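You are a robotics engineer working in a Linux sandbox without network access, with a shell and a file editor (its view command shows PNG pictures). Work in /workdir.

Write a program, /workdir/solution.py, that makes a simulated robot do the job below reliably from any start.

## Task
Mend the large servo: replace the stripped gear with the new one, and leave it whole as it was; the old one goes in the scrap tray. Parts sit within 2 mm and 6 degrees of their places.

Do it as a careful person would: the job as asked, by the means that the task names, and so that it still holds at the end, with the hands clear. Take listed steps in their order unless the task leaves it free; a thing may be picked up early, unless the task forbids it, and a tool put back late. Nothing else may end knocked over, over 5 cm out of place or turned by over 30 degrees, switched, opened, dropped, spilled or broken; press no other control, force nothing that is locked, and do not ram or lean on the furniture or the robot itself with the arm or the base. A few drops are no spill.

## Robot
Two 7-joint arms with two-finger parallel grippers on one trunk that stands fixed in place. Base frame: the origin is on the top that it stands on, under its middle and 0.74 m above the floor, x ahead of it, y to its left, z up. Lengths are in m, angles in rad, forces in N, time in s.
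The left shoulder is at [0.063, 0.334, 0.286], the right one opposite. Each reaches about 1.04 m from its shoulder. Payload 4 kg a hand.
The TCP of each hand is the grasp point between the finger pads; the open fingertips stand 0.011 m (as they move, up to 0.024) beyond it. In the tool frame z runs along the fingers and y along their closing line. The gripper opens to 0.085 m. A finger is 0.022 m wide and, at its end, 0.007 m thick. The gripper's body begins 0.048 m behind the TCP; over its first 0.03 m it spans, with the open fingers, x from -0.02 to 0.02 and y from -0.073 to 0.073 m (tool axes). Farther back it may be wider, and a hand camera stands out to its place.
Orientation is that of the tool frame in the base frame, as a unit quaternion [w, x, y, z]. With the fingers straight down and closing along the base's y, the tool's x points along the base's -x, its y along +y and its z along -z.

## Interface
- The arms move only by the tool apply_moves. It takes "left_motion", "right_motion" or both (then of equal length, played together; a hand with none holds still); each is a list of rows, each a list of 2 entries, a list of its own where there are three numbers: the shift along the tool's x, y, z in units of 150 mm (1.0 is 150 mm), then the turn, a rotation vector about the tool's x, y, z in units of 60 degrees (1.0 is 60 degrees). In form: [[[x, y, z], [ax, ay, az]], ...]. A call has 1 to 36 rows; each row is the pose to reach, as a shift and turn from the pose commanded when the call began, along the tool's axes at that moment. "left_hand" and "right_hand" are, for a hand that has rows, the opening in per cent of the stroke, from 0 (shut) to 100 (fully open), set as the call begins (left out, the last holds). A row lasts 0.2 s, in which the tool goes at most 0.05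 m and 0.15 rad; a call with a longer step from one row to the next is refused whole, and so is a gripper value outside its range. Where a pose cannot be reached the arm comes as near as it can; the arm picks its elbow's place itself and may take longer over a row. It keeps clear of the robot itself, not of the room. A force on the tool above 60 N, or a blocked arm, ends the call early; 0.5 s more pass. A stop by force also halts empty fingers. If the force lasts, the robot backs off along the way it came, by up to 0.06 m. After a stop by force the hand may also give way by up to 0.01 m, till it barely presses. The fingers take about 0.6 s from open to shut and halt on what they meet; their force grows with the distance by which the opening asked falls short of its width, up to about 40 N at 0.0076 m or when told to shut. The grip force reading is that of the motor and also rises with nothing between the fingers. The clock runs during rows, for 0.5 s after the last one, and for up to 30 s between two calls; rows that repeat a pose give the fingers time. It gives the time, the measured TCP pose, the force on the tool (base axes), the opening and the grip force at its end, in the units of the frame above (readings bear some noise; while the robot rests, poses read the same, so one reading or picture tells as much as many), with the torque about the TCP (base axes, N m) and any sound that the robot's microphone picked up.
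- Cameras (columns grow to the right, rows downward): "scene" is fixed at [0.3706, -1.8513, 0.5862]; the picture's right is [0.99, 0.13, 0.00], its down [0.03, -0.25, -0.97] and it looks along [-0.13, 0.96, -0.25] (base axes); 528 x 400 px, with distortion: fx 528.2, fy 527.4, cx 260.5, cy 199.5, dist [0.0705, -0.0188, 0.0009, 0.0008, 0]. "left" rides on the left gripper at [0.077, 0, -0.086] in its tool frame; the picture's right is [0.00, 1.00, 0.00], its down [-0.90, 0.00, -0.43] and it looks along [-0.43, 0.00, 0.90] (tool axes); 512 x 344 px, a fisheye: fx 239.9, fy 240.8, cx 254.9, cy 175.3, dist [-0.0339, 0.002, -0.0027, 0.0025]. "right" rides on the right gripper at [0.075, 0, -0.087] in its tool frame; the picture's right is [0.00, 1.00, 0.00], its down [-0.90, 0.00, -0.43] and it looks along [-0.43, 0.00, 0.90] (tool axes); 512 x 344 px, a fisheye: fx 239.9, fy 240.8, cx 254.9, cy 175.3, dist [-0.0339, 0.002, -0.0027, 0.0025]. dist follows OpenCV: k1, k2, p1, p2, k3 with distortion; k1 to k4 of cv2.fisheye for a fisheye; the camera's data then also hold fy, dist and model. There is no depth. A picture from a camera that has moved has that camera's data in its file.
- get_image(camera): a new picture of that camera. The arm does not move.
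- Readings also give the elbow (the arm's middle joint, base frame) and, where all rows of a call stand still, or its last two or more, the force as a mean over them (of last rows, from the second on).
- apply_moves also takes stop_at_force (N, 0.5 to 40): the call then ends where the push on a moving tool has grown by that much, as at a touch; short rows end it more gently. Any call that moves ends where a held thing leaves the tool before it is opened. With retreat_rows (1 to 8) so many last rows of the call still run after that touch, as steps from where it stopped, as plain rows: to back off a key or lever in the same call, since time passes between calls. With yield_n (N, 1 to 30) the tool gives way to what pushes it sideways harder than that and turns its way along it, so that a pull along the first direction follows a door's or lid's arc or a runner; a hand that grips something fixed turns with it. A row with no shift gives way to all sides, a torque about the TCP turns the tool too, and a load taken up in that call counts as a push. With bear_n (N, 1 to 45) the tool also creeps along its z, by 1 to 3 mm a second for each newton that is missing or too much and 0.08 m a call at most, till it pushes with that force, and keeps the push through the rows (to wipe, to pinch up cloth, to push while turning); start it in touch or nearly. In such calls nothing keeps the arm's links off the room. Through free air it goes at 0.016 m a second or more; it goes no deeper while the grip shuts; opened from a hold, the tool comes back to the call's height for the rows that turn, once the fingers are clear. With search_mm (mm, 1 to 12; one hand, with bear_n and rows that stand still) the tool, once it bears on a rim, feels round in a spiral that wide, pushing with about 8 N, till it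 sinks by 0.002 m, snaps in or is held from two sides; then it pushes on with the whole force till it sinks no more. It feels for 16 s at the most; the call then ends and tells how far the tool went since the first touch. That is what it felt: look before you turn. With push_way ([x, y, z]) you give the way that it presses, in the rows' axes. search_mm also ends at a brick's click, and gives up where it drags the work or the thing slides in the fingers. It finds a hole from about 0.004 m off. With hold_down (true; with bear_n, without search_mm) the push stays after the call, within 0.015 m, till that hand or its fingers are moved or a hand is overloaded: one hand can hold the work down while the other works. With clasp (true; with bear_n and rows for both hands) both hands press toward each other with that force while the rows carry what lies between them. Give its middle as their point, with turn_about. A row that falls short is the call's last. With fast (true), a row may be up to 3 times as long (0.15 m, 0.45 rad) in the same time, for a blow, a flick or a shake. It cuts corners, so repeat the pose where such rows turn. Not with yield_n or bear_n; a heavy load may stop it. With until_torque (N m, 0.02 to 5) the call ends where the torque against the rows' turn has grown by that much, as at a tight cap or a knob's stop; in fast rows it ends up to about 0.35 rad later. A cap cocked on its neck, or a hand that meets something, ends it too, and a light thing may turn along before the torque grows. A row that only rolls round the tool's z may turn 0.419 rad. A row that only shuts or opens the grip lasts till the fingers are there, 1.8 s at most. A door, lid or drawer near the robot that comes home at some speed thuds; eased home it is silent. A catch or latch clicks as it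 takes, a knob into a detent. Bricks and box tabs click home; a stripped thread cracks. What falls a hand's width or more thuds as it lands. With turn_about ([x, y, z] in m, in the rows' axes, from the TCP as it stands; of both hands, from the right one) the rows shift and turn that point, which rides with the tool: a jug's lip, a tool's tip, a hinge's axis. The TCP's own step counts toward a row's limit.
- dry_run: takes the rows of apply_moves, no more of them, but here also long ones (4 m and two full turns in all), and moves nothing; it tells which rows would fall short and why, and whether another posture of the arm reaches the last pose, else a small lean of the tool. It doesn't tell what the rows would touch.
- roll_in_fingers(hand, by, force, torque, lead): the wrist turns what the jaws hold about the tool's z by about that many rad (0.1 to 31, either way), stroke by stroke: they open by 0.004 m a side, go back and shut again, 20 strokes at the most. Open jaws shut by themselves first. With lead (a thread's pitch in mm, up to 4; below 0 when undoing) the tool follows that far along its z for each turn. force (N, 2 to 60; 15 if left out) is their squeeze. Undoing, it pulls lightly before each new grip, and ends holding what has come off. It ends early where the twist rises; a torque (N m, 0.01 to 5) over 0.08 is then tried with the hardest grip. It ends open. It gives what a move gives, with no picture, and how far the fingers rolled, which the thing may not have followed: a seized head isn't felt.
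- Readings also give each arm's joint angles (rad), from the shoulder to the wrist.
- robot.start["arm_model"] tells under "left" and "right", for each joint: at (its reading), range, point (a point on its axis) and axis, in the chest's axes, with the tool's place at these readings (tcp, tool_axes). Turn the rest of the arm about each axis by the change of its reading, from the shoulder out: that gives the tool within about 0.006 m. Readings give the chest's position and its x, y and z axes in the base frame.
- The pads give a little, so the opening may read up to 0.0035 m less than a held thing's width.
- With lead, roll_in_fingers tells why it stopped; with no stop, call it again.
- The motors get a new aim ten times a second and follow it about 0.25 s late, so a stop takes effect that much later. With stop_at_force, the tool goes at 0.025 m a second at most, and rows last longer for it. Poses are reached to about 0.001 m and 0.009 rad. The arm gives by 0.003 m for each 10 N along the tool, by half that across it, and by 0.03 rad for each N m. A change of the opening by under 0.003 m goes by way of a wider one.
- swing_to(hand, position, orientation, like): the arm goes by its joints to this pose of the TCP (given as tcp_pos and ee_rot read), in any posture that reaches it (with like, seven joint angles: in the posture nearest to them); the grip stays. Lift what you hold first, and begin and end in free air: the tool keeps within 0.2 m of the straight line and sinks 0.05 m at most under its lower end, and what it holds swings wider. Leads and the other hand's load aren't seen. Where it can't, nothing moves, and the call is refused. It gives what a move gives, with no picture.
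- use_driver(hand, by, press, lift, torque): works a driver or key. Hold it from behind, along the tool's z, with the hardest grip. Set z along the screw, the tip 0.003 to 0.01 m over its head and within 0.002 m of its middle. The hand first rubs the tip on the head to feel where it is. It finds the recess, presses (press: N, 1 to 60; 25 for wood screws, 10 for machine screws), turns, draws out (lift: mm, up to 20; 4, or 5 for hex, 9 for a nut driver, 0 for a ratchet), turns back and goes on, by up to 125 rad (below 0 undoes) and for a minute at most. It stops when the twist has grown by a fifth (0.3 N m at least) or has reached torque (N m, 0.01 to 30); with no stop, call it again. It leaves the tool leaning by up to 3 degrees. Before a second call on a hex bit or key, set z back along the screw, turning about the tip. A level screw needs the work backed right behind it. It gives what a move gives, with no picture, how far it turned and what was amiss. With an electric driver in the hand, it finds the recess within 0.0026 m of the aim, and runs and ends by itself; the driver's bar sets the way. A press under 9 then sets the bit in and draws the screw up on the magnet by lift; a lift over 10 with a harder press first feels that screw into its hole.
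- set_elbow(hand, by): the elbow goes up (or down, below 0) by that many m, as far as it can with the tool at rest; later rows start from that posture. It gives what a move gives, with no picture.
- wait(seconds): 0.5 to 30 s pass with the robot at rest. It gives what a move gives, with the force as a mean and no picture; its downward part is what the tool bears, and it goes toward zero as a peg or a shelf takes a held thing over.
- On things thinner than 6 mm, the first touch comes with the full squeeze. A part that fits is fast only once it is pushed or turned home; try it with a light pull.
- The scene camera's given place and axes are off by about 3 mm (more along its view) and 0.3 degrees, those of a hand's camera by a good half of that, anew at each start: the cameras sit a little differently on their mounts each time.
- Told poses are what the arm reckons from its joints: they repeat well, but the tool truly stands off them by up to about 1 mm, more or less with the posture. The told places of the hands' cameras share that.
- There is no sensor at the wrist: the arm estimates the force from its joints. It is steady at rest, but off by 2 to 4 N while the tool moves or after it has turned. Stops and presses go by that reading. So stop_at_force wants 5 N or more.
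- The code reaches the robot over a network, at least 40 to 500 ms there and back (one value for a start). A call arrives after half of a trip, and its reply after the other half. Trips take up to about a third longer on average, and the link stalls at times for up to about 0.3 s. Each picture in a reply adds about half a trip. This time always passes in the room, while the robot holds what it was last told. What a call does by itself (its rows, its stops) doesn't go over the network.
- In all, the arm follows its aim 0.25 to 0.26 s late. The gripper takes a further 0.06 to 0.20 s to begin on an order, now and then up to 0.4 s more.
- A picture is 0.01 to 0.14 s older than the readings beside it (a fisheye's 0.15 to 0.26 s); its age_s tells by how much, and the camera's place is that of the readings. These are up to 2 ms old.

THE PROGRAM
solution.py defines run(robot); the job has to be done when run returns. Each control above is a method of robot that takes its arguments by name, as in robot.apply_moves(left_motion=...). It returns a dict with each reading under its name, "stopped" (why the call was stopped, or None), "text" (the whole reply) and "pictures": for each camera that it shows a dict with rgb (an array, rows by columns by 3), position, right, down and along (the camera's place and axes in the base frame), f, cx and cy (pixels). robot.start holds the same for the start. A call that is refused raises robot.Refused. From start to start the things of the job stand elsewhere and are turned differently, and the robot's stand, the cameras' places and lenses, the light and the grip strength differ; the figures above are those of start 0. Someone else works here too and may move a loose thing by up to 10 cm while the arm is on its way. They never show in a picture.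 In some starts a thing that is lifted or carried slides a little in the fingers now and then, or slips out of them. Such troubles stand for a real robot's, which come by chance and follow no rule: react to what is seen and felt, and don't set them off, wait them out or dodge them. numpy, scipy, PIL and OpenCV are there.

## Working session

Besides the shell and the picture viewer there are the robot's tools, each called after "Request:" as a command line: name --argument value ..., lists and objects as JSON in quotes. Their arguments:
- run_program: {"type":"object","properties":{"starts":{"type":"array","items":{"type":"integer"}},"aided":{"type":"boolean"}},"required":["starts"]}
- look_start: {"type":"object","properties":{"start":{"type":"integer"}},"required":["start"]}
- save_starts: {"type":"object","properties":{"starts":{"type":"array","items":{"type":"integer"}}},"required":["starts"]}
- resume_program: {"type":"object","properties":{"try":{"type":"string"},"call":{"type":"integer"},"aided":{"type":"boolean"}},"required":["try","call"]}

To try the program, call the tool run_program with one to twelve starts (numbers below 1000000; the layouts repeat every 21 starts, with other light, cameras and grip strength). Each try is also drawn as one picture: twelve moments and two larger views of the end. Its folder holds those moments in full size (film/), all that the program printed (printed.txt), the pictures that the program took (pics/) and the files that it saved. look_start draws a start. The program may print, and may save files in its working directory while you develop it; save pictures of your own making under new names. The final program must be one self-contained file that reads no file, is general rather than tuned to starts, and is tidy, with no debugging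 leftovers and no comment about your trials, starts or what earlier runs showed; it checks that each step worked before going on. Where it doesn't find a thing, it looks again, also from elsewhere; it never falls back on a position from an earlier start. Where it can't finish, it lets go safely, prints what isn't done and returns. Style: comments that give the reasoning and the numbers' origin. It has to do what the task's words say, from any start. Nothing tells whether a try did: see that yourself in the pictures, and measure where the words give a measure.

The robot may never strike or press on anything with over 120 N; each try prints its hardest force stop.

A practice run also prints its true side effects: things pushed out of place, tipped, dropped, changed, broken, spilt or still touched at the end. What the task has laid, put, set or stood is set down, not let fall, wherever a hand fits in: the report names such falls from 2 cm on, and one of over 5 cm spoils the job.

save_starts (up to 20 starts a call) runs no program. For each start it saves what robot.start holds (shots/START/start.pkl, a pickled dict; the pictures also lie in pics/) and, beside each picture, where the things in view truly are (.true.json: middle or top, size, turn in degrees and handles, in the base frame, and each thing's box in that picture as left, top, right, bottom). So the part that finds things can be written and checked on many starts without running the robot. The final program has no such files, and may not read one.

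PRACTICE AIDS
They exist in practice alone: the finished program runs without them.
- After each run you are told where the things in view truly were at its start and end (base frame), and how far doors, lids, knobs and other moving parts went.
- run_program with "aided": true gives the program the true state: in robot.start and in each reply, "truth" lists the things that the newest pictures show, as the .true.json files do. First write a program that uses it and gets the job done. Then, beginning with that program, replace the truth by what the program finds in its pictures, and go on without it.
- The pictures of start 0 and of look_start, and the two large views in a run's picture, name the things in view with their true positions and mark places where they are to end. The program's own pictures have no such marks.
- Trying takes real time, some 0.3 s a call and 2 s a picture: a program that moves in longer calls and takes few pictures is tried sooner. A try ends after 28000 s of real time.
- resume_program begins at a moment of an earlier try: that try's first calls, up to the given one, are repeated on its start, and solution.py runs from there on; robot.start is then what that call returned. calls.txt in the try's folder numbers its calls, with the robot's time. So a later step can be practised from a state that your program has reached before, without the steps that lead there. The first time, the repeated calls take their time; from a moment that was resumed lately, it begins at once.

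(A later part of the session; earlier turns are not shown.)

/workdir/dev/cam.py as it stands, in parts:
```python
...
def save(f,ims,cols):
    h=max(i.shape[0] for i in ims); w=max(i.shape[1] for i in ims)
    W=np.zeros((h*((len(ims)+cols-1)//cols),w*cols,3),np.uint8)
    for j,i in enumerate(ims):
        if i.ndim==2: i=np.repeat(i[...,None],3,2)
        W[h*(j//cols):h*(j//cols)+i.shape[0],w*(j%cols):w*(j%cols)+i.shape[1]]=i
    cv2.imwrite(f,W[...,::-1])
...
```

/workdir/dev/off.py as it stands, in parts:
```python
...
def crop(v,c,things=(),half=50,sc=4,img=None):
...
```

View /workdir/dev/chk_1012_end.png

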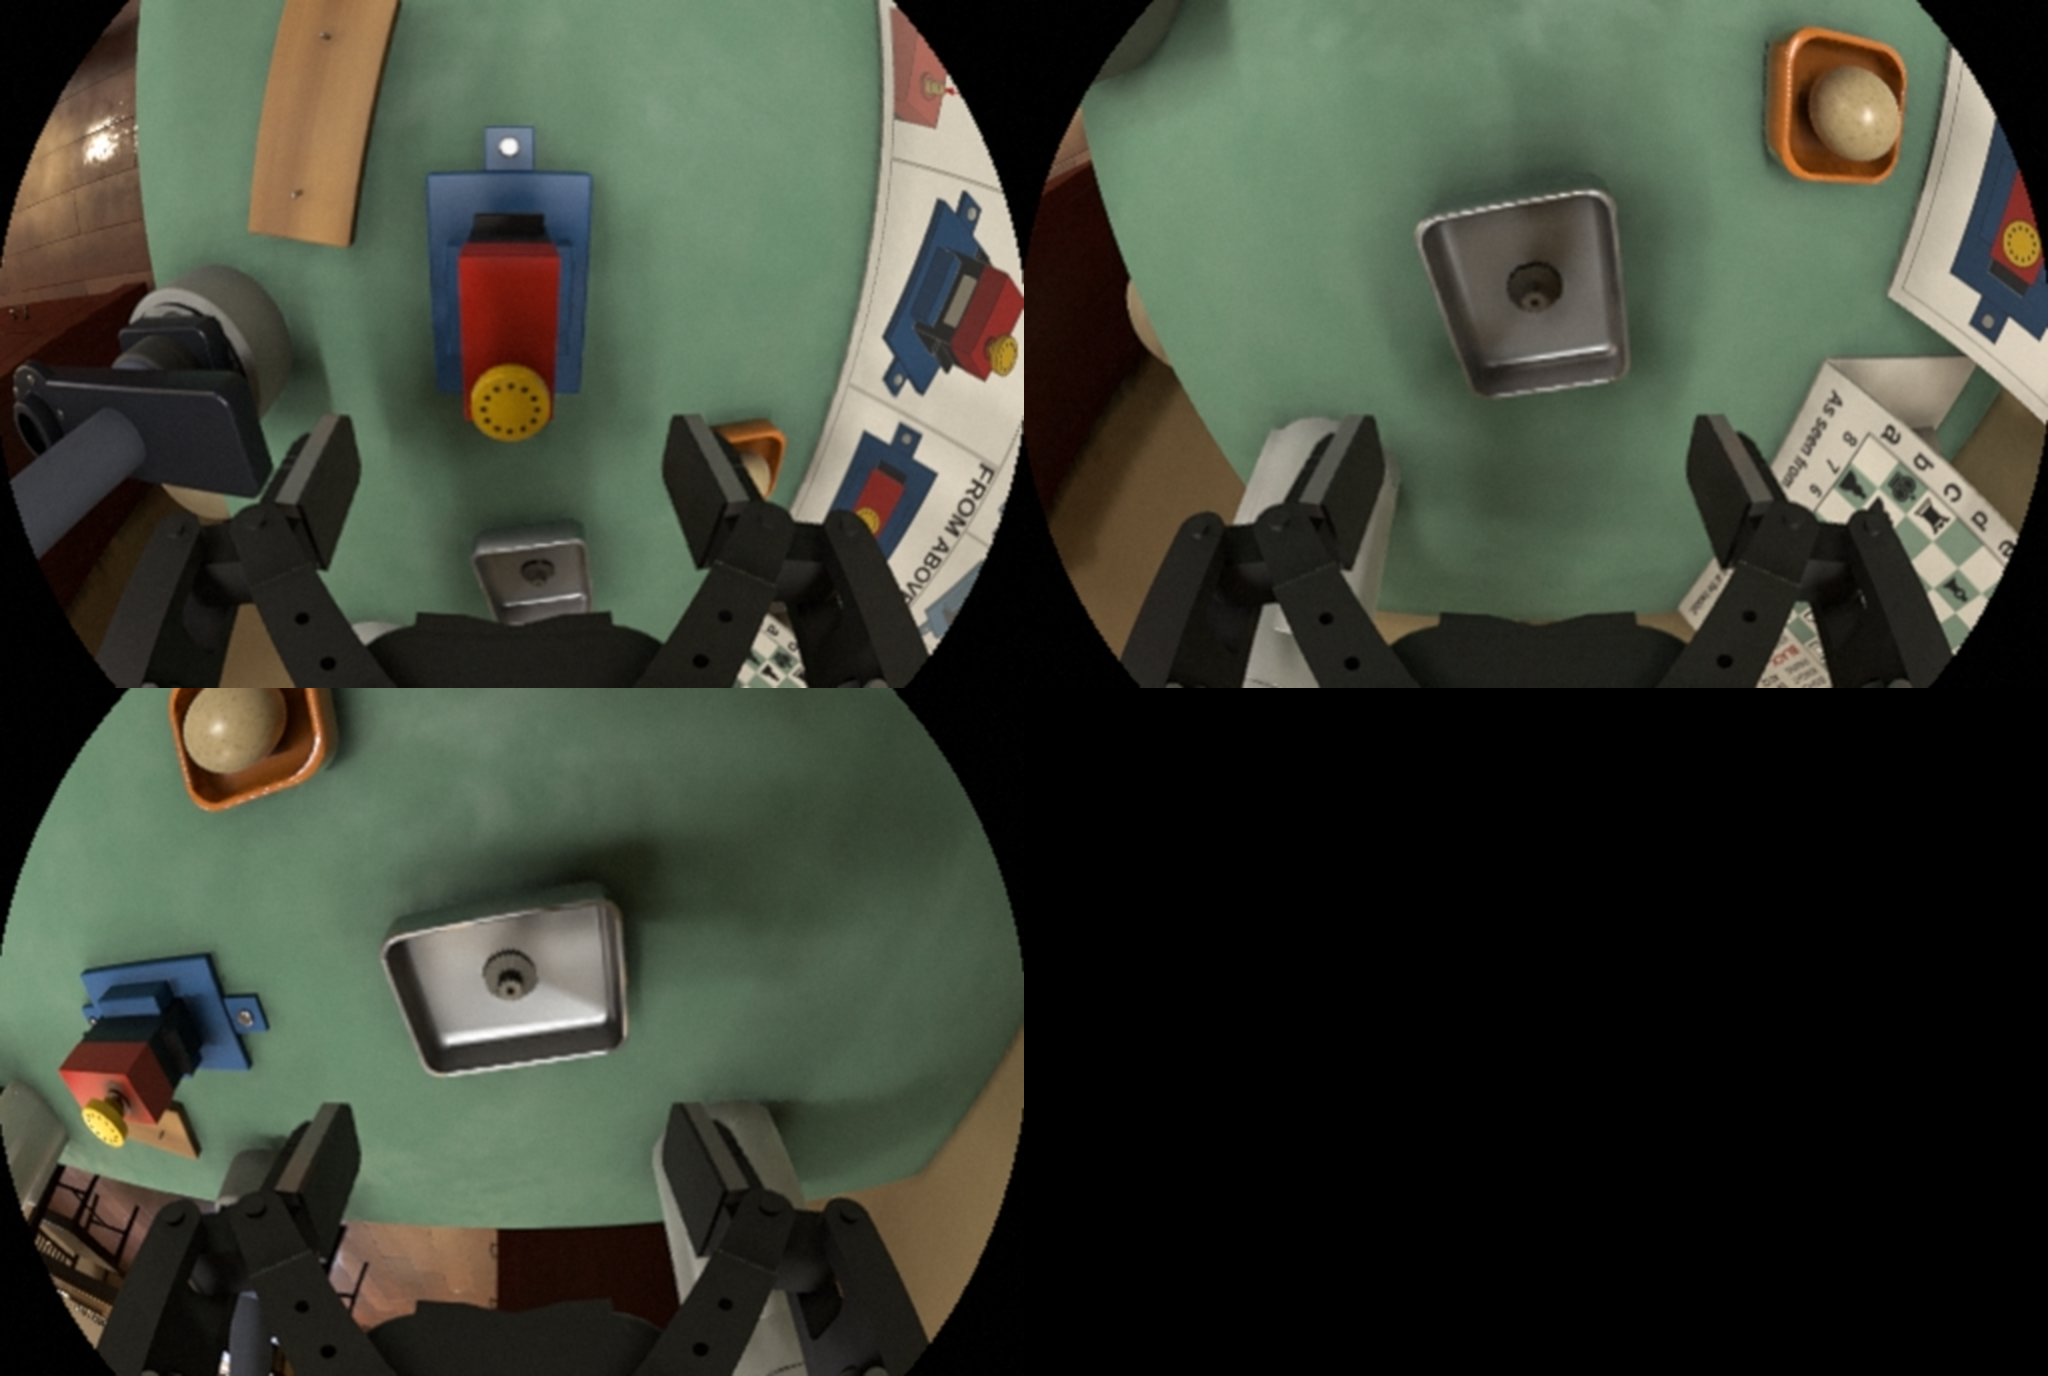

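Request:
run_program --starts '[1017,1018,1021,1022,1023,1024,1026,1027,1028]'

```text
start 1017: the program ran to its end; ended at 332 s after 185 calls; force stops 0; side effects: none; picture: runs/023_start1017/film.png
truly, at the start (base frame, m): new gear middle [0.224, 0.107, 0.008], turned -107.0 degrees; gear cover middle [0.177, 0.03, 0.062], turned -90.0 degrees; drive wheel middle [0.177, 0.014, 0.086], turned -90.0 degrees; scrap top [0.15, -0.123, 0.004], turned -76.0 degrees; leaflet middle [0.477, 0.06, 0.133], turned -81.0 degrees; trackball ball middle [0.281, -0.236, 0.025], turned -160.0 degrees; small dish middle [0.281, -0.236, 0.011], turned -63.0 degrees; scrap tray middle [0.15, -0.123, 0.012], turned -76.0 degrees; small dish middle [0.227, 0.42, 0.011], turned -90.0 degrees; position card middle [0.466, -0.435, 0.124], turned -90.0 degrees
truly, at the end (base frame, m): new gear middle [0.177, 0.033, 0.06], turned -46.0 degrees; gear cover middle [0.177, 0.03, 0.062], turned -89.0 degrees; drive wheel middle [0.177, 0.014, 0.086], turned -90.0 degrees; stripped gear middle [0.155, -0.101, 0.012], turned -90.0 degrees; scrap top [0.15, -0.123, 0.004], turned -76.0 degrees; position card middle [0.466, -0.435, 0.124], turned -90.0 degrees; puzzle piece middle [0.217, 0.615, 0.009], turned -88.0 degrees; puzzle piece middle [0.077, 0.615, 0.009], turned -93.0 degrees; puzzle piece middle [0.217, 0.518, 0.009], turned 179.0 degrees; puzzle piece middle [0.077, 0.518, 0.009], turned -1.0 degrees; puzzle piece middle [0.077, 0.421, 0.009], turned -177.0 degrees; trackball ball middle [0.281, -0.236, 0.025], turned -160.0 degrees; small dish middle [0.227, 0.42, 0.011], turned -90.0 degrees; small dish middle [0.281, -0.236, 0.011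], turned -63.0 degrees
The servo is mended, and the stripped gear lies in the scrap tray.

start 1018: the program ran to its end; ended at 349 s after 213 calls; force stops 0; side effects: none; picture: runs/023_start1018/film.png
truly, at the start (base frame, m): new gear middle [0.26, 0.147, 0.008], turned 53.0 degrees; gear cover middle [0.177, 0.03, 0.062], turned -90.0 degrees; drive wheel middle [0.177, 0.014, 0.086], turned -90.0 degrees; scrap top [0.181, -0.138, 0.004], turned -100.0 degrees; leaflet middle [0.453, 0.066, 0.133], turned -89.0 degrees; trackball ball middle [0.289, -0.137, 0.025], turned 154.0 degrees; small dish middle [0.227, 0.42, 0.011], turned -90.0 degrees; small dish middle [0.289, -0.137, 0.011], turned -109.0 degrees; gear holder middle [0.151, 0.186, 0.011], turned -123.0 degrees; position card middle [0.466, -0.435, 0.124], turned -90.0 degrees; scrap tray middle [0.181, -0.138, 0.012], turned -100.0 degrees; puzzle piece middle [0.217, 0.518, 0.009], turned 179.0 degrees
truly, at the end (base frame, m): new gear middle [0.177, 0.033, 0.06], turned -7.0 degrees; gear cover middle [0.177, 0.03, 0.062], turned -91.0 degrees; drive wheel middle [0.177, 0.015, 0.086], turned -90.0 degrees; stripped gear middle [0.185, -0.117, 0.012], turned -90.0 degrees; scrap top [0.181, -0.138, 0.004], turned -100.0 degrees; position card middle [0.466, -0.435, 0.124], turned -90.0 degrees; puzzle piece middle [0.217, 0.615, 0.009], turned -88.0 degrees; puzzle piece middle [0.077, 0.615, 0.009], turned -93.0 degrees; puzzle piece middle [0.217, 0.518, 0.009], turned 179.0 degrees; puzzle piece middle [0.077, 0.518, 0.009], turned -1.0 degrees; puzzle piece middle [0.077, 0.421, 0.009], turned -177.0 degrees; small dish middle [0.227, 0.42, 0.011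], turned -90.0 degrees
Trying again: the new gear slipped out of the fingers.
The servo is mended, and the stripped gear lies in the scrap tray.

start 1021: the program ran to its end; ended at 379 s after 209 calls; force stops 0; side effects: none; picture: runs/023_start1021/film.png
truly, at the start (base frame, m): new gear middle [0.045, 0.107, 0.008], turned 153.0 degrees; gear cover middle [0.177, 0.03, 0.062], turned -90.0 degrees; drive wheel middle [0.177, 0.014, 0.086], turned -90.0 degrees; scrap top [0.167, -0.166, 0.004], turned -88.0 degrees; position card middle [0.466, -0.435, 0.124], turned -90.0 degrees; trackball ball middle [0.321, -0.179, 0.025], turned 170.0 degrees; leaflet middle [0.468, 0.121, 0.133], turned -73.0 degrees; small dish middle [0.321, -0.179, 0.011], turned -93.0 degrees; scrap tray middle [0.167, -0.166, 0.012], turned -88.0 degrees
truly, at the end (base frame, m): new gear middle [0.177, 0.032, 0.06], turned -89.0 degrees; gear cover middle [0.177, 0.03, 0.062], turned -91.0 degrees; drive wheel middle [0.177, 0.015, 0.086], turned -91.0 degrees; stripped gear middle [0.166, -0.165, 0.012], turned -119.0 degrees; scrap top [0.167, -0.166, 0.004], turned -88.0 degrees; position card middle [0.466, -0.435, 0.124], turned -90.0 degrees; puzzle piece middle [0.217, 0.615, 0.009], turned -88.0 degrees; puzzle piece middle [0.077, 0.615, 0.009], turned -93.0 degrees; puzzle piece middle [0.217, 0.518, 0.009], turned 179.0 degrees; puzzle piece middle [0.077, 0.518, 0.009], turned -1.0 degrees; puzzle piece middle [0.077, 0.421, 0.009], turned -177.0 degrees; small dish middle [0.227, 0.42, 0.011], turned -90.0 degrees; trackball ball middle [0.321, -0.179, 0.025], turned 170.0 degrees
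Trying again: the fingers met something on their way to the new gear.
The servo is mended, and the stripped gear lies in the scrap tray.

start 1022: the program ran to its end; ended at 348 s after 187 calls; force stops 0; side effects: none; picture: runs/023_start1022/film.png
truly, at the start (base frame, m): new gear middle [0.087, 0.057, 0.008], turned -173.0 degrees; gear cover middle [0.177, 0.03, 0.062], turned -90.0 degrees; drive wheel middle [0.177, 0.014, 0.086], turned -90.0 degrees; scrap top [0.091, -0.123, 0.004], turned -94.0 degrees; leaflet middle [0.472, 0.001, 0.133], turned -88.0 degrees; position card middle [0.466, -0.435, 0.124], turned -90.0 degrees; trackball ball middle [0.182, -0.254, 0.025], turned -161.0 degrees; small dish middle [0.182, -0.254, 0.011], turned -64.0 degrees; gear holder middle [0.189, 0.208, 0.011], turned -90.0 degrees; small dish middle [0.227, 0.42, 0.011], turned -90.0 degrees; scrap tray middle [0.091, -0.123, 0.012], turned -94.0 degrees
truly, at the end (base frame, m): new gear middle [0.177, 0.033, 0.06], turned -129.0 degrees; gear cover middle [0.177, 0.03, 0.062], turned -90.0 degrees; drive wheel middle [0.177, 0.014, 0.086], turned -90.0 degrees; stripped gear middle [0.092, -0.121, 0.012], turned -120.0 degrees; scrap top [0.091, -0.123, 0.004], turned -94.0 degrees; position card middle [0.466, -0.435, 0.124], turned -90.0 degrees; puzzle piece middle [0.217, 0.615, 0.009], turned -88.0 degrees; puzzle piece middle [0.077, 0.615, 0.009], turned -93.0 degrees; puzzle piece middle [0.217, 0.518, 0.009], turned 179.0 degrees; puzzle piece middle [0.077, 0.518, 0.009], turned -1.0 degrees; puzzle piece middle [0.077, 0.421, 0.009], turned -177.0 degrees; small dish middle [0.227, 0.42, 0.011], turned -90.0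 degrees; trackball ball middle [0.182, -0.254, 0.025], turned -161.0 degrees; small dish middle [0.182, -0.254, 0.011], turned -64.0 degrees
The servo is mended, and the stripped gear lies in the scrap tray.

start 1023: the program ran to its end; ended at 345 s after 194 calls; force stops 0; side effects: none; picture: runs/023_start1023/film.png
truly, at the start (base frame, m): new gear middle [0.221, -0.402, 0.008], turned -168.0 degrees; output gear middle [0.123, -0.214, 0.069], turned 90.0 degrees; gear cover middle [0.123, -0.23, 0.062], turned 90.0 degrees; drive wheel middle [0.123, -0.214, 0.086], turned 90.0 degrees; scrap top [0.225, -0.061, 0.004], turned 88.0 degrees; puzzle piece middle [0.223, -0.621, 0.009], turned 3.0 degrees; puzzle piece middle [0.223, -0.718, 0.009], turned 179.0 degrees; puzzle piece middle [0.223, -0.815, 0.009], turned 87.0 degrees; scrap tray middle [0.225, -0.061, 0.012], turned 88.0 degrees; small dish middle [0.073, -0.62, 0.011], turned 90.0 degrees; gear holder middle [0.218, -0.289, 0.011], turned 66.0 degrees
truly, at the end (base frame, m): output gear middle [0.123, -0.215, 0.069], turned 93.0 degrees; gear cover middle [0.123, -0.23, 0.062], turned 90.0 degrees; drive wheel middle [0.123, -0.215, 0.086], turned 91.0 degrees; stripped gear middle [0.226, -0.061, 0.012], turned 60.0 degrees; scrap top [0.226, -0.061, 0.004], turned 88.0 degrees; puzzle piece middle [0.223, -0.718, 0.009], turned 179.0 degrees; puzzle piece middle [0.083, -0.718, 0.009], turned -1.0 degrees; puzzle piece middle [0.223, -0.621, 0.009], turned 3.0 degrees; small dish middle [0.073, -0.62, 0.011], turned 90.0 degrees; puzzle piece middle [0.223, -0.815, 0.009], turned 87.0 degrees; puzzle piece middle [0.083, -0.815, 0.009], turned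 92.0 degrees
The servo is mended, and the stripped gear lies in the scrap tray.

start 1024: the program ran to its end; ended at 405 s after 198 calls; force stops 0; side effects: none; picture: runs/023_start1024/film.png
truly, at the start (base frame, m): new gear middle [0.167, 0.16, 0.008], turned 30.0 degrees; gear cover middle [0.127, 0.03, 0.062], turned -90.0 degrees; drive wheel middle [0.127, 0.014, 0.086], turned -90.0 degrees; scrap top [0.123, -0.209, 0.004], turned -81.0 degrees; leaflet middle [0.424, 0.044, 0.133], turned -85.0 degrees; trackball ball middle [0.25, -0.225, 0.025], turned -173.0 degrees; small dish middle [0.25, -0.225, 0.011], turned -77.0 degrees; position card middle [0.416, -0.435, 0.124], turned -90.0 degrees; small dish middle [0.177, 0.42, 0.011], turned -90.0 degrees; scrap tray middle [0.123, -0.209, 0.012], turned -81.0 degrees
truly, at the end (base frame, m): output gear middle [0.127, 0.015, 0.069], turned -97.0 degrees; gear cover middle [0.127, 0.03, 0.062], turned -90.0 degrees; drive wheel middle [0.127, 0.015, 0.086], turned -90.0 degrees; stripped gear middle [0.123, -0.208, 0.012], turned 30.0 degrees; scrap top [0.123, -0.209, 0.004], turned -81.0 degrees; position card middle [0.416, -0.435, 0.124], turned -90.0 degrees; puzzle piece middle [0.167, 0.518, 0.009], turned 179.0 degrees; puzzle piece middle [0.027, 0.518, 0.009], turned -1.0 degrees; small dish middle [0.177, 0.42, 0.011], turned -90.0 degrees; puzzle piece middle [0.027, 0.421, 0.009], turned -177.0 degrees; trackball ball middle [0.25, -0.225, 0.025], turned -173.0 degrees; small dish middle [0.25, -0.225, 0.011], turned -77.0 degrees
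The servo is mended, and the stripped gear lies in the scrap tray.

start 1026: the program ran to its end; ended at 330 s after 199 calls; force stops 0; side effects: none; picture: runs/023_start1026/film.png
truly, at the start (base frame, m): new gear middle [0.223, 0.136, 0.02], turned 96.0 degrees; gear cover middle [0.177, 0.03, 0.062], turned -90.0 degrees; drive wheel middle [0.177, 0.014, 0.086], turned -90.0 degrees; scrap top [0.077, -0.162, 0.004], turned -83.0 degrees; leaflet middle [0.49, 0.097, 0.133], turned -88.0 degrees; position card middle [0.466, -0.435, 0.124], turned -90.0 degrees; trackball ball middle [0.205, -0.116, 0.025], turned 163.0 degrees; gear holder middle [0.221, 0.185, 0.011], turned -57.0 degrees; small dish middle [0.205, -0.116, 0.011], turned -100.0 degrees; small dish middle [0.227, 0.42, 0.011], turned -90.0 degrees
truly, at the end (base frame, m): new gear middle [0.177, 0.033, 0.06], turned 111.0 degrees; gear cover middle [0.177, 0.03, 0.062], turned -90.0 degrees; drive wheel middle [0.177, 0.015, 0.086], turned -90.0 degrees; stripped gear middle [0.073, -0.142, 0.012], turned -119.0 degrees; scrap top [0.077, -0.162, 0.004], turned -83.0 degrees; position card middle [0.466, -0.435, 0.124], turned -90.0 degrees; puzzle piece middle [0.217, 0.615, 0.009], turned -88.0 degrees; puzzle piece middle [0.077, 0.615, 0.009], turned -93.0 degrees; puzzle piece middle [0.217, 0.518, 0.009], turned 179.0 degrees; puzzle piece middle [0.077, 0.518, 0.009], turned -1.0 degrees; puzzle piece middle [0.077, 0.421, 0.009], turned -177.0 degrees; small dish middle [0.227, 0.42, 0.011], turned -90.0 degrees
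The servo is mended, and the stripped gear lies in the scrap tray.

start 1027: the program ran to its end; ended at 309 s after 184 calls; force stops 0; side effects: none; picture: runs/023_start1027/film.png
truly, at the start (base frame, m): new gear middle [0.252, 0.128, 0.008], turned -12.0 degrees; gear cover middle [0.177, 0.08, 0.062], turned -90.0 degrees; drive wheel middle [0.177, 0.064, 0.086], turned -90.0 degrees; scrap top [0.127, -0.073, 0.004], turned -85.0 degrees; leaflet middle [0.486, 0.084, 0.133], turned -92.0 degrees; trackball ball middle [0.252, -0.093, 0.025], turned -177.0 degrees; small dish middle [0.252, -0.093, 0.011], turned -80.0 degrees; scrap tray middle [0.127, -0.073, 0.012], turned -85.0 degrees; small dish middle [0.227, 0.47, 0.011], turned -90.0 degrees; puzzle piece middle [0.217, 0.568, 0.009], turned 179.0 degrees; puzzle piece middle [0.217, 0.665, 0.009], turned -88.0 degrees
truly, at the end (base frame, m): new gear middle [0.177, 0.083, 0.06], turned 78.0 degrees; gear cover middle [0.177, 0.08, 0.062], turned -90.0 degrees; drive wheel middle [0.177, 0.065, 0.086], turned -91.0 degrees; stripped gear middle [0.127, -0.072, 0.012], turned -89.0 degrees; scrap top [0.127, -0.073, 0.004], turned -85.0 degrees; position card middle [0.466, -0.385, 0.124], turned -90.0 degrees; puzzle piece middle [0.217, 0.665, 0.009], turned -88.0 degrees; puzzle piece middle [0.077, 0.665, 0.009], turned -93.0 degrees; puzzle piece middle [0.217, 0.568, 0.009], turned 179.0 degrees; puzzle piece middle [0.077, 0.568, 0.009], turned -1.0 degrees; puzzle piece middle [0.077, 0.471, 0.009], turned -177.0 degrees; small dish middle [0.227, 0.47, 0.011], turned -90.0 degrees
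The servo is mended, and the stripped gear lies in the scrap tray.

start 1028: the program ran to its end; ended at 315 s after 182 calls; force stops 0; side effects: none; picture: runs/023_start1028/film.png
truly, at the start (base frame, m): new gear middle [0.123, -0.041, 0.008], turned 69.0 degrees; gear cover middle [0.177, 0.03, 0.062], turned -90.0 degrees; drive wheel middle [0.177, 0.014, 0.086], turned -90.0 degrees; scrap top [0.061, -0.151, 0.004], turned -97.0 degrees; leaflet middle [0.435, 0.141, 0.133], turned -79.0 degrees; position card middle [0.466, -0.435, 0.124], turned -90.0 degrees; trackball ball middle [0.203, -0.267, 0.025], turned 134.0 degrees; small dish middle [0.203, -0.267, 0.011], turned -129.0 degrees
truly, at the end (base frame, m): new gear middle [0.177, 0.033, 0.06], turned 145.0 degrees; gear cover middle [0.177, 0.03, 0.062], turned -90.0 degrees; drive wheel middle [0.177, 0.015, 0.086], turned -93.0 degrees; stripped gear middle [0.063, -0.13, 0.012], turned -120.0 degrees; scrap top [0.061, -0.151, 0.004], turned -97.0 degrees; position card middle [0.466, -0.435, 0.124], turned -90.0 degrees; puzzle piece middle [0.217, 0.615, 0.009], turned -88.0 degrees; puzzle piece middle [0.077, 0.615, 0.009], turned -93.0 degrees; puzzle piece middle [0.217, 0.518, 0.009], turned 179.0 degrees; puzzle piece middle [0.077, 0.518, 0.009], turned -1.0 degrees; puzzle piece middle [0.077, 0.421, 0.009], turned -177.0 degrees; small dish middle [0.227, 0.42, 0.011], turned -90.0 degrees; trackball ball middle [0.203, -0.267, 0.025], turned 134.0 degrees; small dish middle [0.203, -0.267, 0.011], turned -129.0 degrees
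The servo is mended, and the stripped gear lies in the scrap tray.
```

```bash
cd /workdir && ls runs/023_start1021/pics | grep png | tr '\n' ' '; echo; grep -n "met something" -B40 -A25 solution.py | sed -n 1,220p; cat dev/replay.py | head -40
```

```text
000_left.png 000_right.png 000_scene.png 007_right.png 008_left.png 012_left.png 013_right.png 019_right.png 020_left.png 029_right.png 034_right.png 039_right.png 043_right.png 048_right.png 051_right.png 055_right.png 059_right.png 065_right.png 069_right.png 086_right.png 104_right.png 119_right.png 127_right.png 135_right.png 139_right.png 143_right.png 151_right.png 157_right.png 161_right.png 167_right.png 170_right.png 189_right.png 204_right.png 220_right.png 240_right.png 243_right.png 246_right.png 
1446-        """Grasps with which the main arm can both take it and seat it."""
1447-        grasps = upright_grasps(part)
1448-        self.bench.ignored = [other for other in self.parts if other.seated] + [part]     # those above will be off
1449-        at_seat = np.min([self.effort_at_seat(self.main, part, seat * grasps) for seat in self.seats(part)], 0)
1450-        self.bench.ignored = [part]
1451-        return self.offer(self.main, part, grasps, 2 * at_seat, part.grip)
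1452-
1453-    # ---- taking
1454-
1455-    def locate(self, part):
1456-        """Find the part again if it was lost."""
1457-        self.bench.ignored = [part]
1458-        if part.pose is not None:
1459-            return
1460-        seat = self.seat(part)
1461-        over_servo = self.over_servo(part.last_pose)
1462-        # A plain gear can't be told from the dark grey deck by its colour, so it is felt for there, once.
1463-        self.groping = over_servo and part.colour == "plain" and not self.groping
1464-        if self.groping:
1465-            part.pose, part.seated = seat, True
1466-        elif over_servo and part.colour != "plain":
1467-            part.pose = self.scout.inspect(part, seat.p - 0.003 * UP)
1468-            part.seated = part.pose is not None and part.pose.tilt < 0.2 and apart(part.pose, seat) < 0.004
1469-        if part.pose is None:
1470-            self.scout.find_part(part, part.last_pose.p)
1471-
1472-    def pick(self, part, offer):
1473-        arm, on_servo = offer.arm, self.over_servo(part.pose)
1474-        index = arm.travel_to_best(offer.hovers, offer.efforts, offer.opening, part.pose * offer.grasps)
1475-        if index is None:
1476-            raise Trouble(f"there is no clear way to the {part.name}")
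1477-        if part.seated:
1478-            self.scout.look(arm)         # for a fresh sight of the free places
1479-        elif not self.scout.confirm(arm, part):
1480-            raise Trouble(f"the {part.name} is no longer where it was")
1481-        tool = part.pose * offer.grasps[index]
1482-        arm.slide(tool.shifted(0.03 * offer.ways[index]))
1483-        arm.feel(0.03, force=10, step=0.005, way=offer.ways[index])
1484-        amiss, leeway = None, 0.003 if offer.sure else 0.006
1485-        if np.linalg.norm(arm.measured.p - tool.p) > leeway:
1486:            amiss = f"the fingers met something on their way to the {part.name}"
1487-        else:
1488-            arm.set_fingers(0)
1489-            # The pads give, so the opening may read up to 3.5 mm less.
1490-            if not max(offer.sure * (offer.width - 0.004), 0.005) < arm.width < offer.width + leeway:
1491-                amiss = f"the fingers shut to {1000 * arm.width:.1f} mm, which isn't the {part.name}"
1492-        arm.held = arm.measured.inverse() * part.pose
1493-        arm.held = arm.held.shifted([0, -arm.held.apply(part.middle)[1], 0])     # the fingers centre it
1494-        part.lose()
1495-        if amiss:
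1496-            arm.set_fingers(offer.opening)
1497-            raise Trouble(amiss)
1498-        arm.part, arm.sure, self.groping = part, offer.sure, False
1499-        if on_servo:                     # it may hang on the shaft or a pin
1500-            arm.hover = arm.pose.raised(LIFT)
1501-        arm.back_off()
1502-
1503-    def take(self, part, arms):
1504-        """Have the part in hand, if it can well be done by the first of these arms. Gives the arm."""
1505-        for arm in arms:
1506-            if arm.part is part:
1507-                return arm
1508-        self.locate(part)
1509-        offers = [offer for arm in arms for offer in self.offers_to_move(arm, part)]
1510-        costs = [(offer.efforts + offer.arm.dislike(offer.hovers)).min() + 8 * arms.index(offer.arm)
1511-                 for offer in offers]
--
1524-        clear = CELL * ndimage.distance_transform_edt(free & np.any(self.scout.bare, 0))[::4, ::4]
1525-        spots, clear = GRID[::4, ::4][clear > part.radius + 0.012], clear[clear > part.radius + 0.012]
1526-        cost = 10 * np.linalg.norm(spots - self.servo.pose.p, axis=1) + 2 * ramp(clear - part.radius, 0.035, 0.012)
1527-        best = np.argsort(cost)[:200]
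1528-        spots, cost = spots[best], cost[best]
1529-        for arm in arms if len(spots) else ():
1530-            reach = [np.isfinite(arm.effort(Pose(spots + 0.03 * UP, tool_down(yaw)), STROKE)) for yaw in all_round(4)]
1531-            cost += 10 * ramp(np.sum(reach, 0), 3, 0)
1532-        best = np.argsort(cost)[:20]
1533-        return spots[best], cost[best]
1534-
1535-    def landings(self, arm, spots, costs):
1536-        """Tool poses that set the held part down on one of the spots, as upright as can be, and their efforts."""
1537-        part, held = arm.part, arm.held
1538-        upright = np.arctan2(held.axis[0], -held.axis[2]) if abs(held.axis[1]) < 0.6 else 0.0
1539-        leans = np.r_[np.linspace(np.clip(upright, -0.75, 1.3), 0, 6), -0.2, 0.2, -0.4, 0.4, 0.7]
1540-        spot, yaw, lean = combinations(range(len(spots)), arm.pose.yaw + all_round(12), np.unique(leans.round(2)))
1541-        axes = Pose(0 * UP, tool_down(yaw, lean))
1542-        tips = fingertips(arm.width)
1543-        bottom = np.minimum(axes[:, None].apply(held.apply(part.corners))[..., 2].min(1),
1544-                            axes[:, None].apply(tips[:, :3])[..., 2].min(1) - 0.005)
1545-        tools = axes.shifted(spots[spot] - axes.apply(held.apply(part.middle)) * [1, 1, 0]).raised(-bottom)
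1546-        efforts = arm.effort(tools, min(arm.width + CLEARANCE, STROKE), tips_fit=True)
1547-        return tools, efforts + costs[spot] + 15 * np.abs(lean - upright)
1548-
1549-    def lay_down(self, arm, spots, costs, into=None):
1550-        """Set the held part down by touch. False if none of the spots can be reached."""
1551-        if not len(spots):
1552-            return False
1553-        tools, efforts = self.landings(arm, spots, costs)
1554-        index = arm.travel_to_best(tools.raised(LIFT), efforts, onward=tools)
1555-        if index is None:
1556-            return False
1557-        if into is not None and not self.scout.confirm(arm, into):
1558-            raise Trouble(f"the {into.name} is no longer where it was")
1559-        if not arm.feel(LIFT - 0.012, force=10, step=0.005):
1560-            arm.feel(0.02)
1561-        # An early touch may be another thing there; if it comes again, the part hangs lower than was thought.
1562-        if arm.measured.p[2] > tools[index].p[2] + 0.014 and arm.sure:
1563-            arm.sure = False
1564:            raise Trouble(f"the {arm.part.name} met something above its place")
1565-        part, pose = arm.part, arm.measured * arm.held
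1566-        part.pose = resting(part, pose.apply(part.middle) * [1, 1, 0], turn_z(pose.yaw))
1567-        if into is not None or not arm.sure or max(pose.tilt, part.last_pose.tilt) > 0.25:
1568-            part.lose()                  # only a look will tell how it has come to rest
1569-        self.let_go(arm)
1570-        return True
1571-
1572-    def let_go(self, arm):
1573-        arm.part = None
1574-        arm.set_fingers(arm.width + CLEARANCE / 2)
1575-        arm.back_off()
1576-        self.bench.ignored = []
1577-
1578-    def park(self, arm, taker):
1579-        if not self.lay_down(arm, *self.parking_spots(arm.part, {arm, taker})):
1580-            self.scout.look_at(arm, self.servo.pose.p + 0.12 * UP, self.scout.views[-2:])
1581-            raise Trouble(f"there is no free place for the {arm.part.name}")
1582-
1583-    def insert(self, arm, part, goal):
1584-        """Lower the held part onto its pin or shaft till it is home."""
1585-        def height():
1586-            return arm.measured.p[2] - goal.p[2]
1587-
1588-        def home(within):
1589-            return self.link.snaps > snaps if part.snaps else height() < within
"""replay.py [pattern] : rerun Scout.inspect on the views recorded in real runs"""
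import os,re,sys,time; os.environ['OMP_NUM_THREADS']=os.environ['OPENBLAS_NUM_THREADS']='1'
exec(open('/workdir/dev/off.py').read()); cv2.setNumThreads(1)
def cases(run):
    V=None; looks=[]; last=None
    for l in open(run+'/log.txt'):
        if m:=re.search(r'  look (\d+)',l): looks.append(int(m[1]))
        if re.search('confirm|STEP|TROUBLE|best_fit scrap',l): looks=[]
        if m:=re.search(r'best_fit (drive wheel|gear cover|\w+ gear) \[(.*?)\]',l):
            V=V or load(run+'/views.pkl'); idx=looks[-3:]; looks=[]
            if len(idx)<3 or not V[0]['truth']: continue
            p=np.array(m[2].split(),float)/1000; t=next((t for i in idx for t in V[i]['truth'] if t['name']==m[1]),None)
            if t and np.linalg.norm((p-t['centre'])[:2])>.035: t=None
            if t and last==(t['name'],np.round(t['centre'],2).tolist()): continue
            last=t and (t['name'],np.round(t['centre'],2).tolist())
            yield V,idx,m[1],p,t
def setup(V,idx,name):
    parts=make_parts(); things=[make_servo(),make_tray(),*parts]; B=Bench(things); part=next(p for p in parts if p.name==name)
    for t in things:
        if t.name in V[idx[-1]]['poses'] and t is not part: t.pose=Pose(*V[idx[-1]]['poses'][t.name]); t.seated=t.pose.p[2]>.04
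    S=Scout(None,B,[]); views=[mkview(V[i]) for i in idx]
    for P in V[:min(idx[0],14)]: B.carve(mkview(P))
    def look_round(point,count,*a):
        S.bare=[B.carve(v) for v in views]; return views
    S.look_round=look_round
    return S,part,views
BF=best_fit
def one(run):
    out=[]
    for V,idx,name,p,t in cases(run):
        if len(sys.argv)>2 and sys.argv[2] not in name: continue
        S,part,views=setup(V,idx,name); R=[]; globals()["best_fit"]=lambda *a,**k:(r:=BF(*a,**k),R.append((r,agreement(a[0],a[1],r))))[0]
        if name!='new gear' or idx[0]>18: part.last_pose=Pose([0,0,0],turn_z(-1.57))
        spot=np.array(t['centre'] if t else p)*[1,1,0]+[.005,.005,.049*bool(t and t['centre'][2]>.045)]
        t0=time.process_time(); pose=S.inspect(part,spot); tag=f"{run[14:].replace('_start','/')} v{idx[-1]} {name[:8]:8} {time.process_time()-t0:.1f}s m {R[-1][1] if R else 0:.2f}"
        if not t: out.append((pose is not None,f"{tag} false {'ACCEPTED' if pose else ''}")); continue
        if pose is None: out.append((True,f"{tag} MISSED tilt {t['tilt']}")); continue
        e=(pose.apply([0,0,part.corners[:,2].max()/2])-t['centre'])*1000; dt=np.degrees(pose.tilt)-t['tilt']
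        out.append((np.abs(e).max()>4 or abs(dt)>9,f"{tag} err {e.round()} tilt {t['tilt']}{dt:+.0f}"))
    return out
```

View /workdir/runs/023_start1021/film.png

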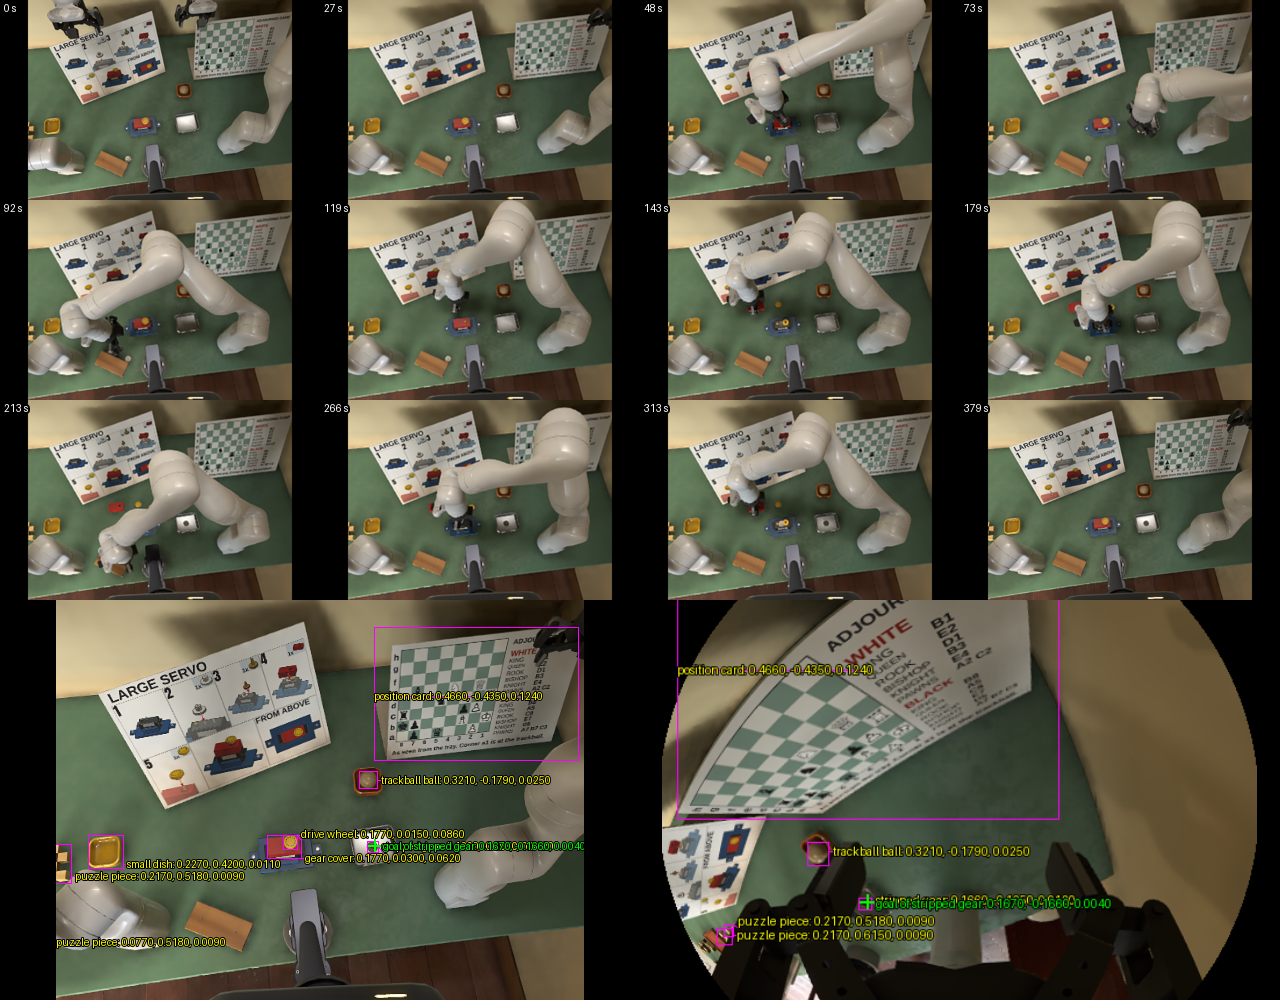

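```bash
cd /workdir && python3 -c "
from PIL import Image, ImageDraw
ns=(143,151,157,161,167,170)
W=Image.new('RGB',(768*2,516*3))
for i,n in enumerate(ns):
    im=Image.open(f'runs/023_start1021/pics/{n}_right.png').resize((768,516),Image.LANCZOS); ImageDraw.Draw(im).text((5,5),str(n),fill='yellow'); W.paste(im,((i%2)*768,(i//2)*516))
W.save('dev/chk_1021_touch.png')
import glob
fs=sorted(glob.glob('runs/023_start1021/film/*.png')); print(fs)
W=Image.new('RGB',(1500,800))
for i,k in enumerate((0,7,8,9,10,11)):
    im=Image.open(fs[k]).crop((100,270,260,398)).resize((500,400),Image.LANCZOS); ImageDraw.Draw(im).text((5,5),fs[k][-12:],fill='yellow'); W.paste(im,((i%3)*500,(i//3)*400))
W.save('dev/chk_1021_film.png')
"; sed -n 112,150p runs/023_start1021/calls.txt
```

```text
['runs/023_start1021/film/00_0s.png', 'runs/023_start1021/film/01_27s.png', 'runs/023_start1021/film/02_48s.png', 'runs/023_start1021/film/03_73s.png', 'runs/023_start1021/film/04_92s.png', 'runs/023_start1021/film/05_119s.png', 'runs/023_start1021/film/06_143s.png', 'runs/023_start1021/film/07_179s.png', 'runs/023_start1021/film/08_213s.png', 'runs/023_start1021/film/09_266s.png', 'runs/023_start1021/film/10_313s.png', 'runs/023_start1021/film/11_379s.png']
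112 201.8 s get_image
113 203.2 s dry_run
114 206.2 s apply_moves
115 209.4 s apply_moves
116 209.7 s get_image
117 211.1 s apply_moves
118 213.1 s apply_moves
119 214.5 s apply_moves
120 216.3 s apply_moves
121 216.7 s dry_run
122 218.3 s apply_moves
123 218.5 s get_image
124 219.1 s dry_run
125 222.1 s apply_moves
126 225.3 s apply_moves
127 226.9 s set_elbow
128 227.2 s get_image
129 227.9 s dry_run
130 230.9 s apply_moves
131 234.8 s apply_moves
132 235.1 s get_image
133 235.6 s dry_run
134 238.7 s apply_moves
135 240.9 s apply_moves
136 243.1 s set_elbow
137 243.4 s get_image
138 248.3 s dry_run
139 250.0 s apply_moves
140 250.3 s get_image
141 251.7 s apply_moves
142 253.7 s apply_moves
143 255.4 s apply_moves
144 258.4 s apply_moves
145 261.4 s apply_moves
146 263.6 s apply_moves
147 265.7 s set_elbow
148 267.9 s apply_moves
149 268.8 s apply_moves
150 270.7 s apply_moves
```

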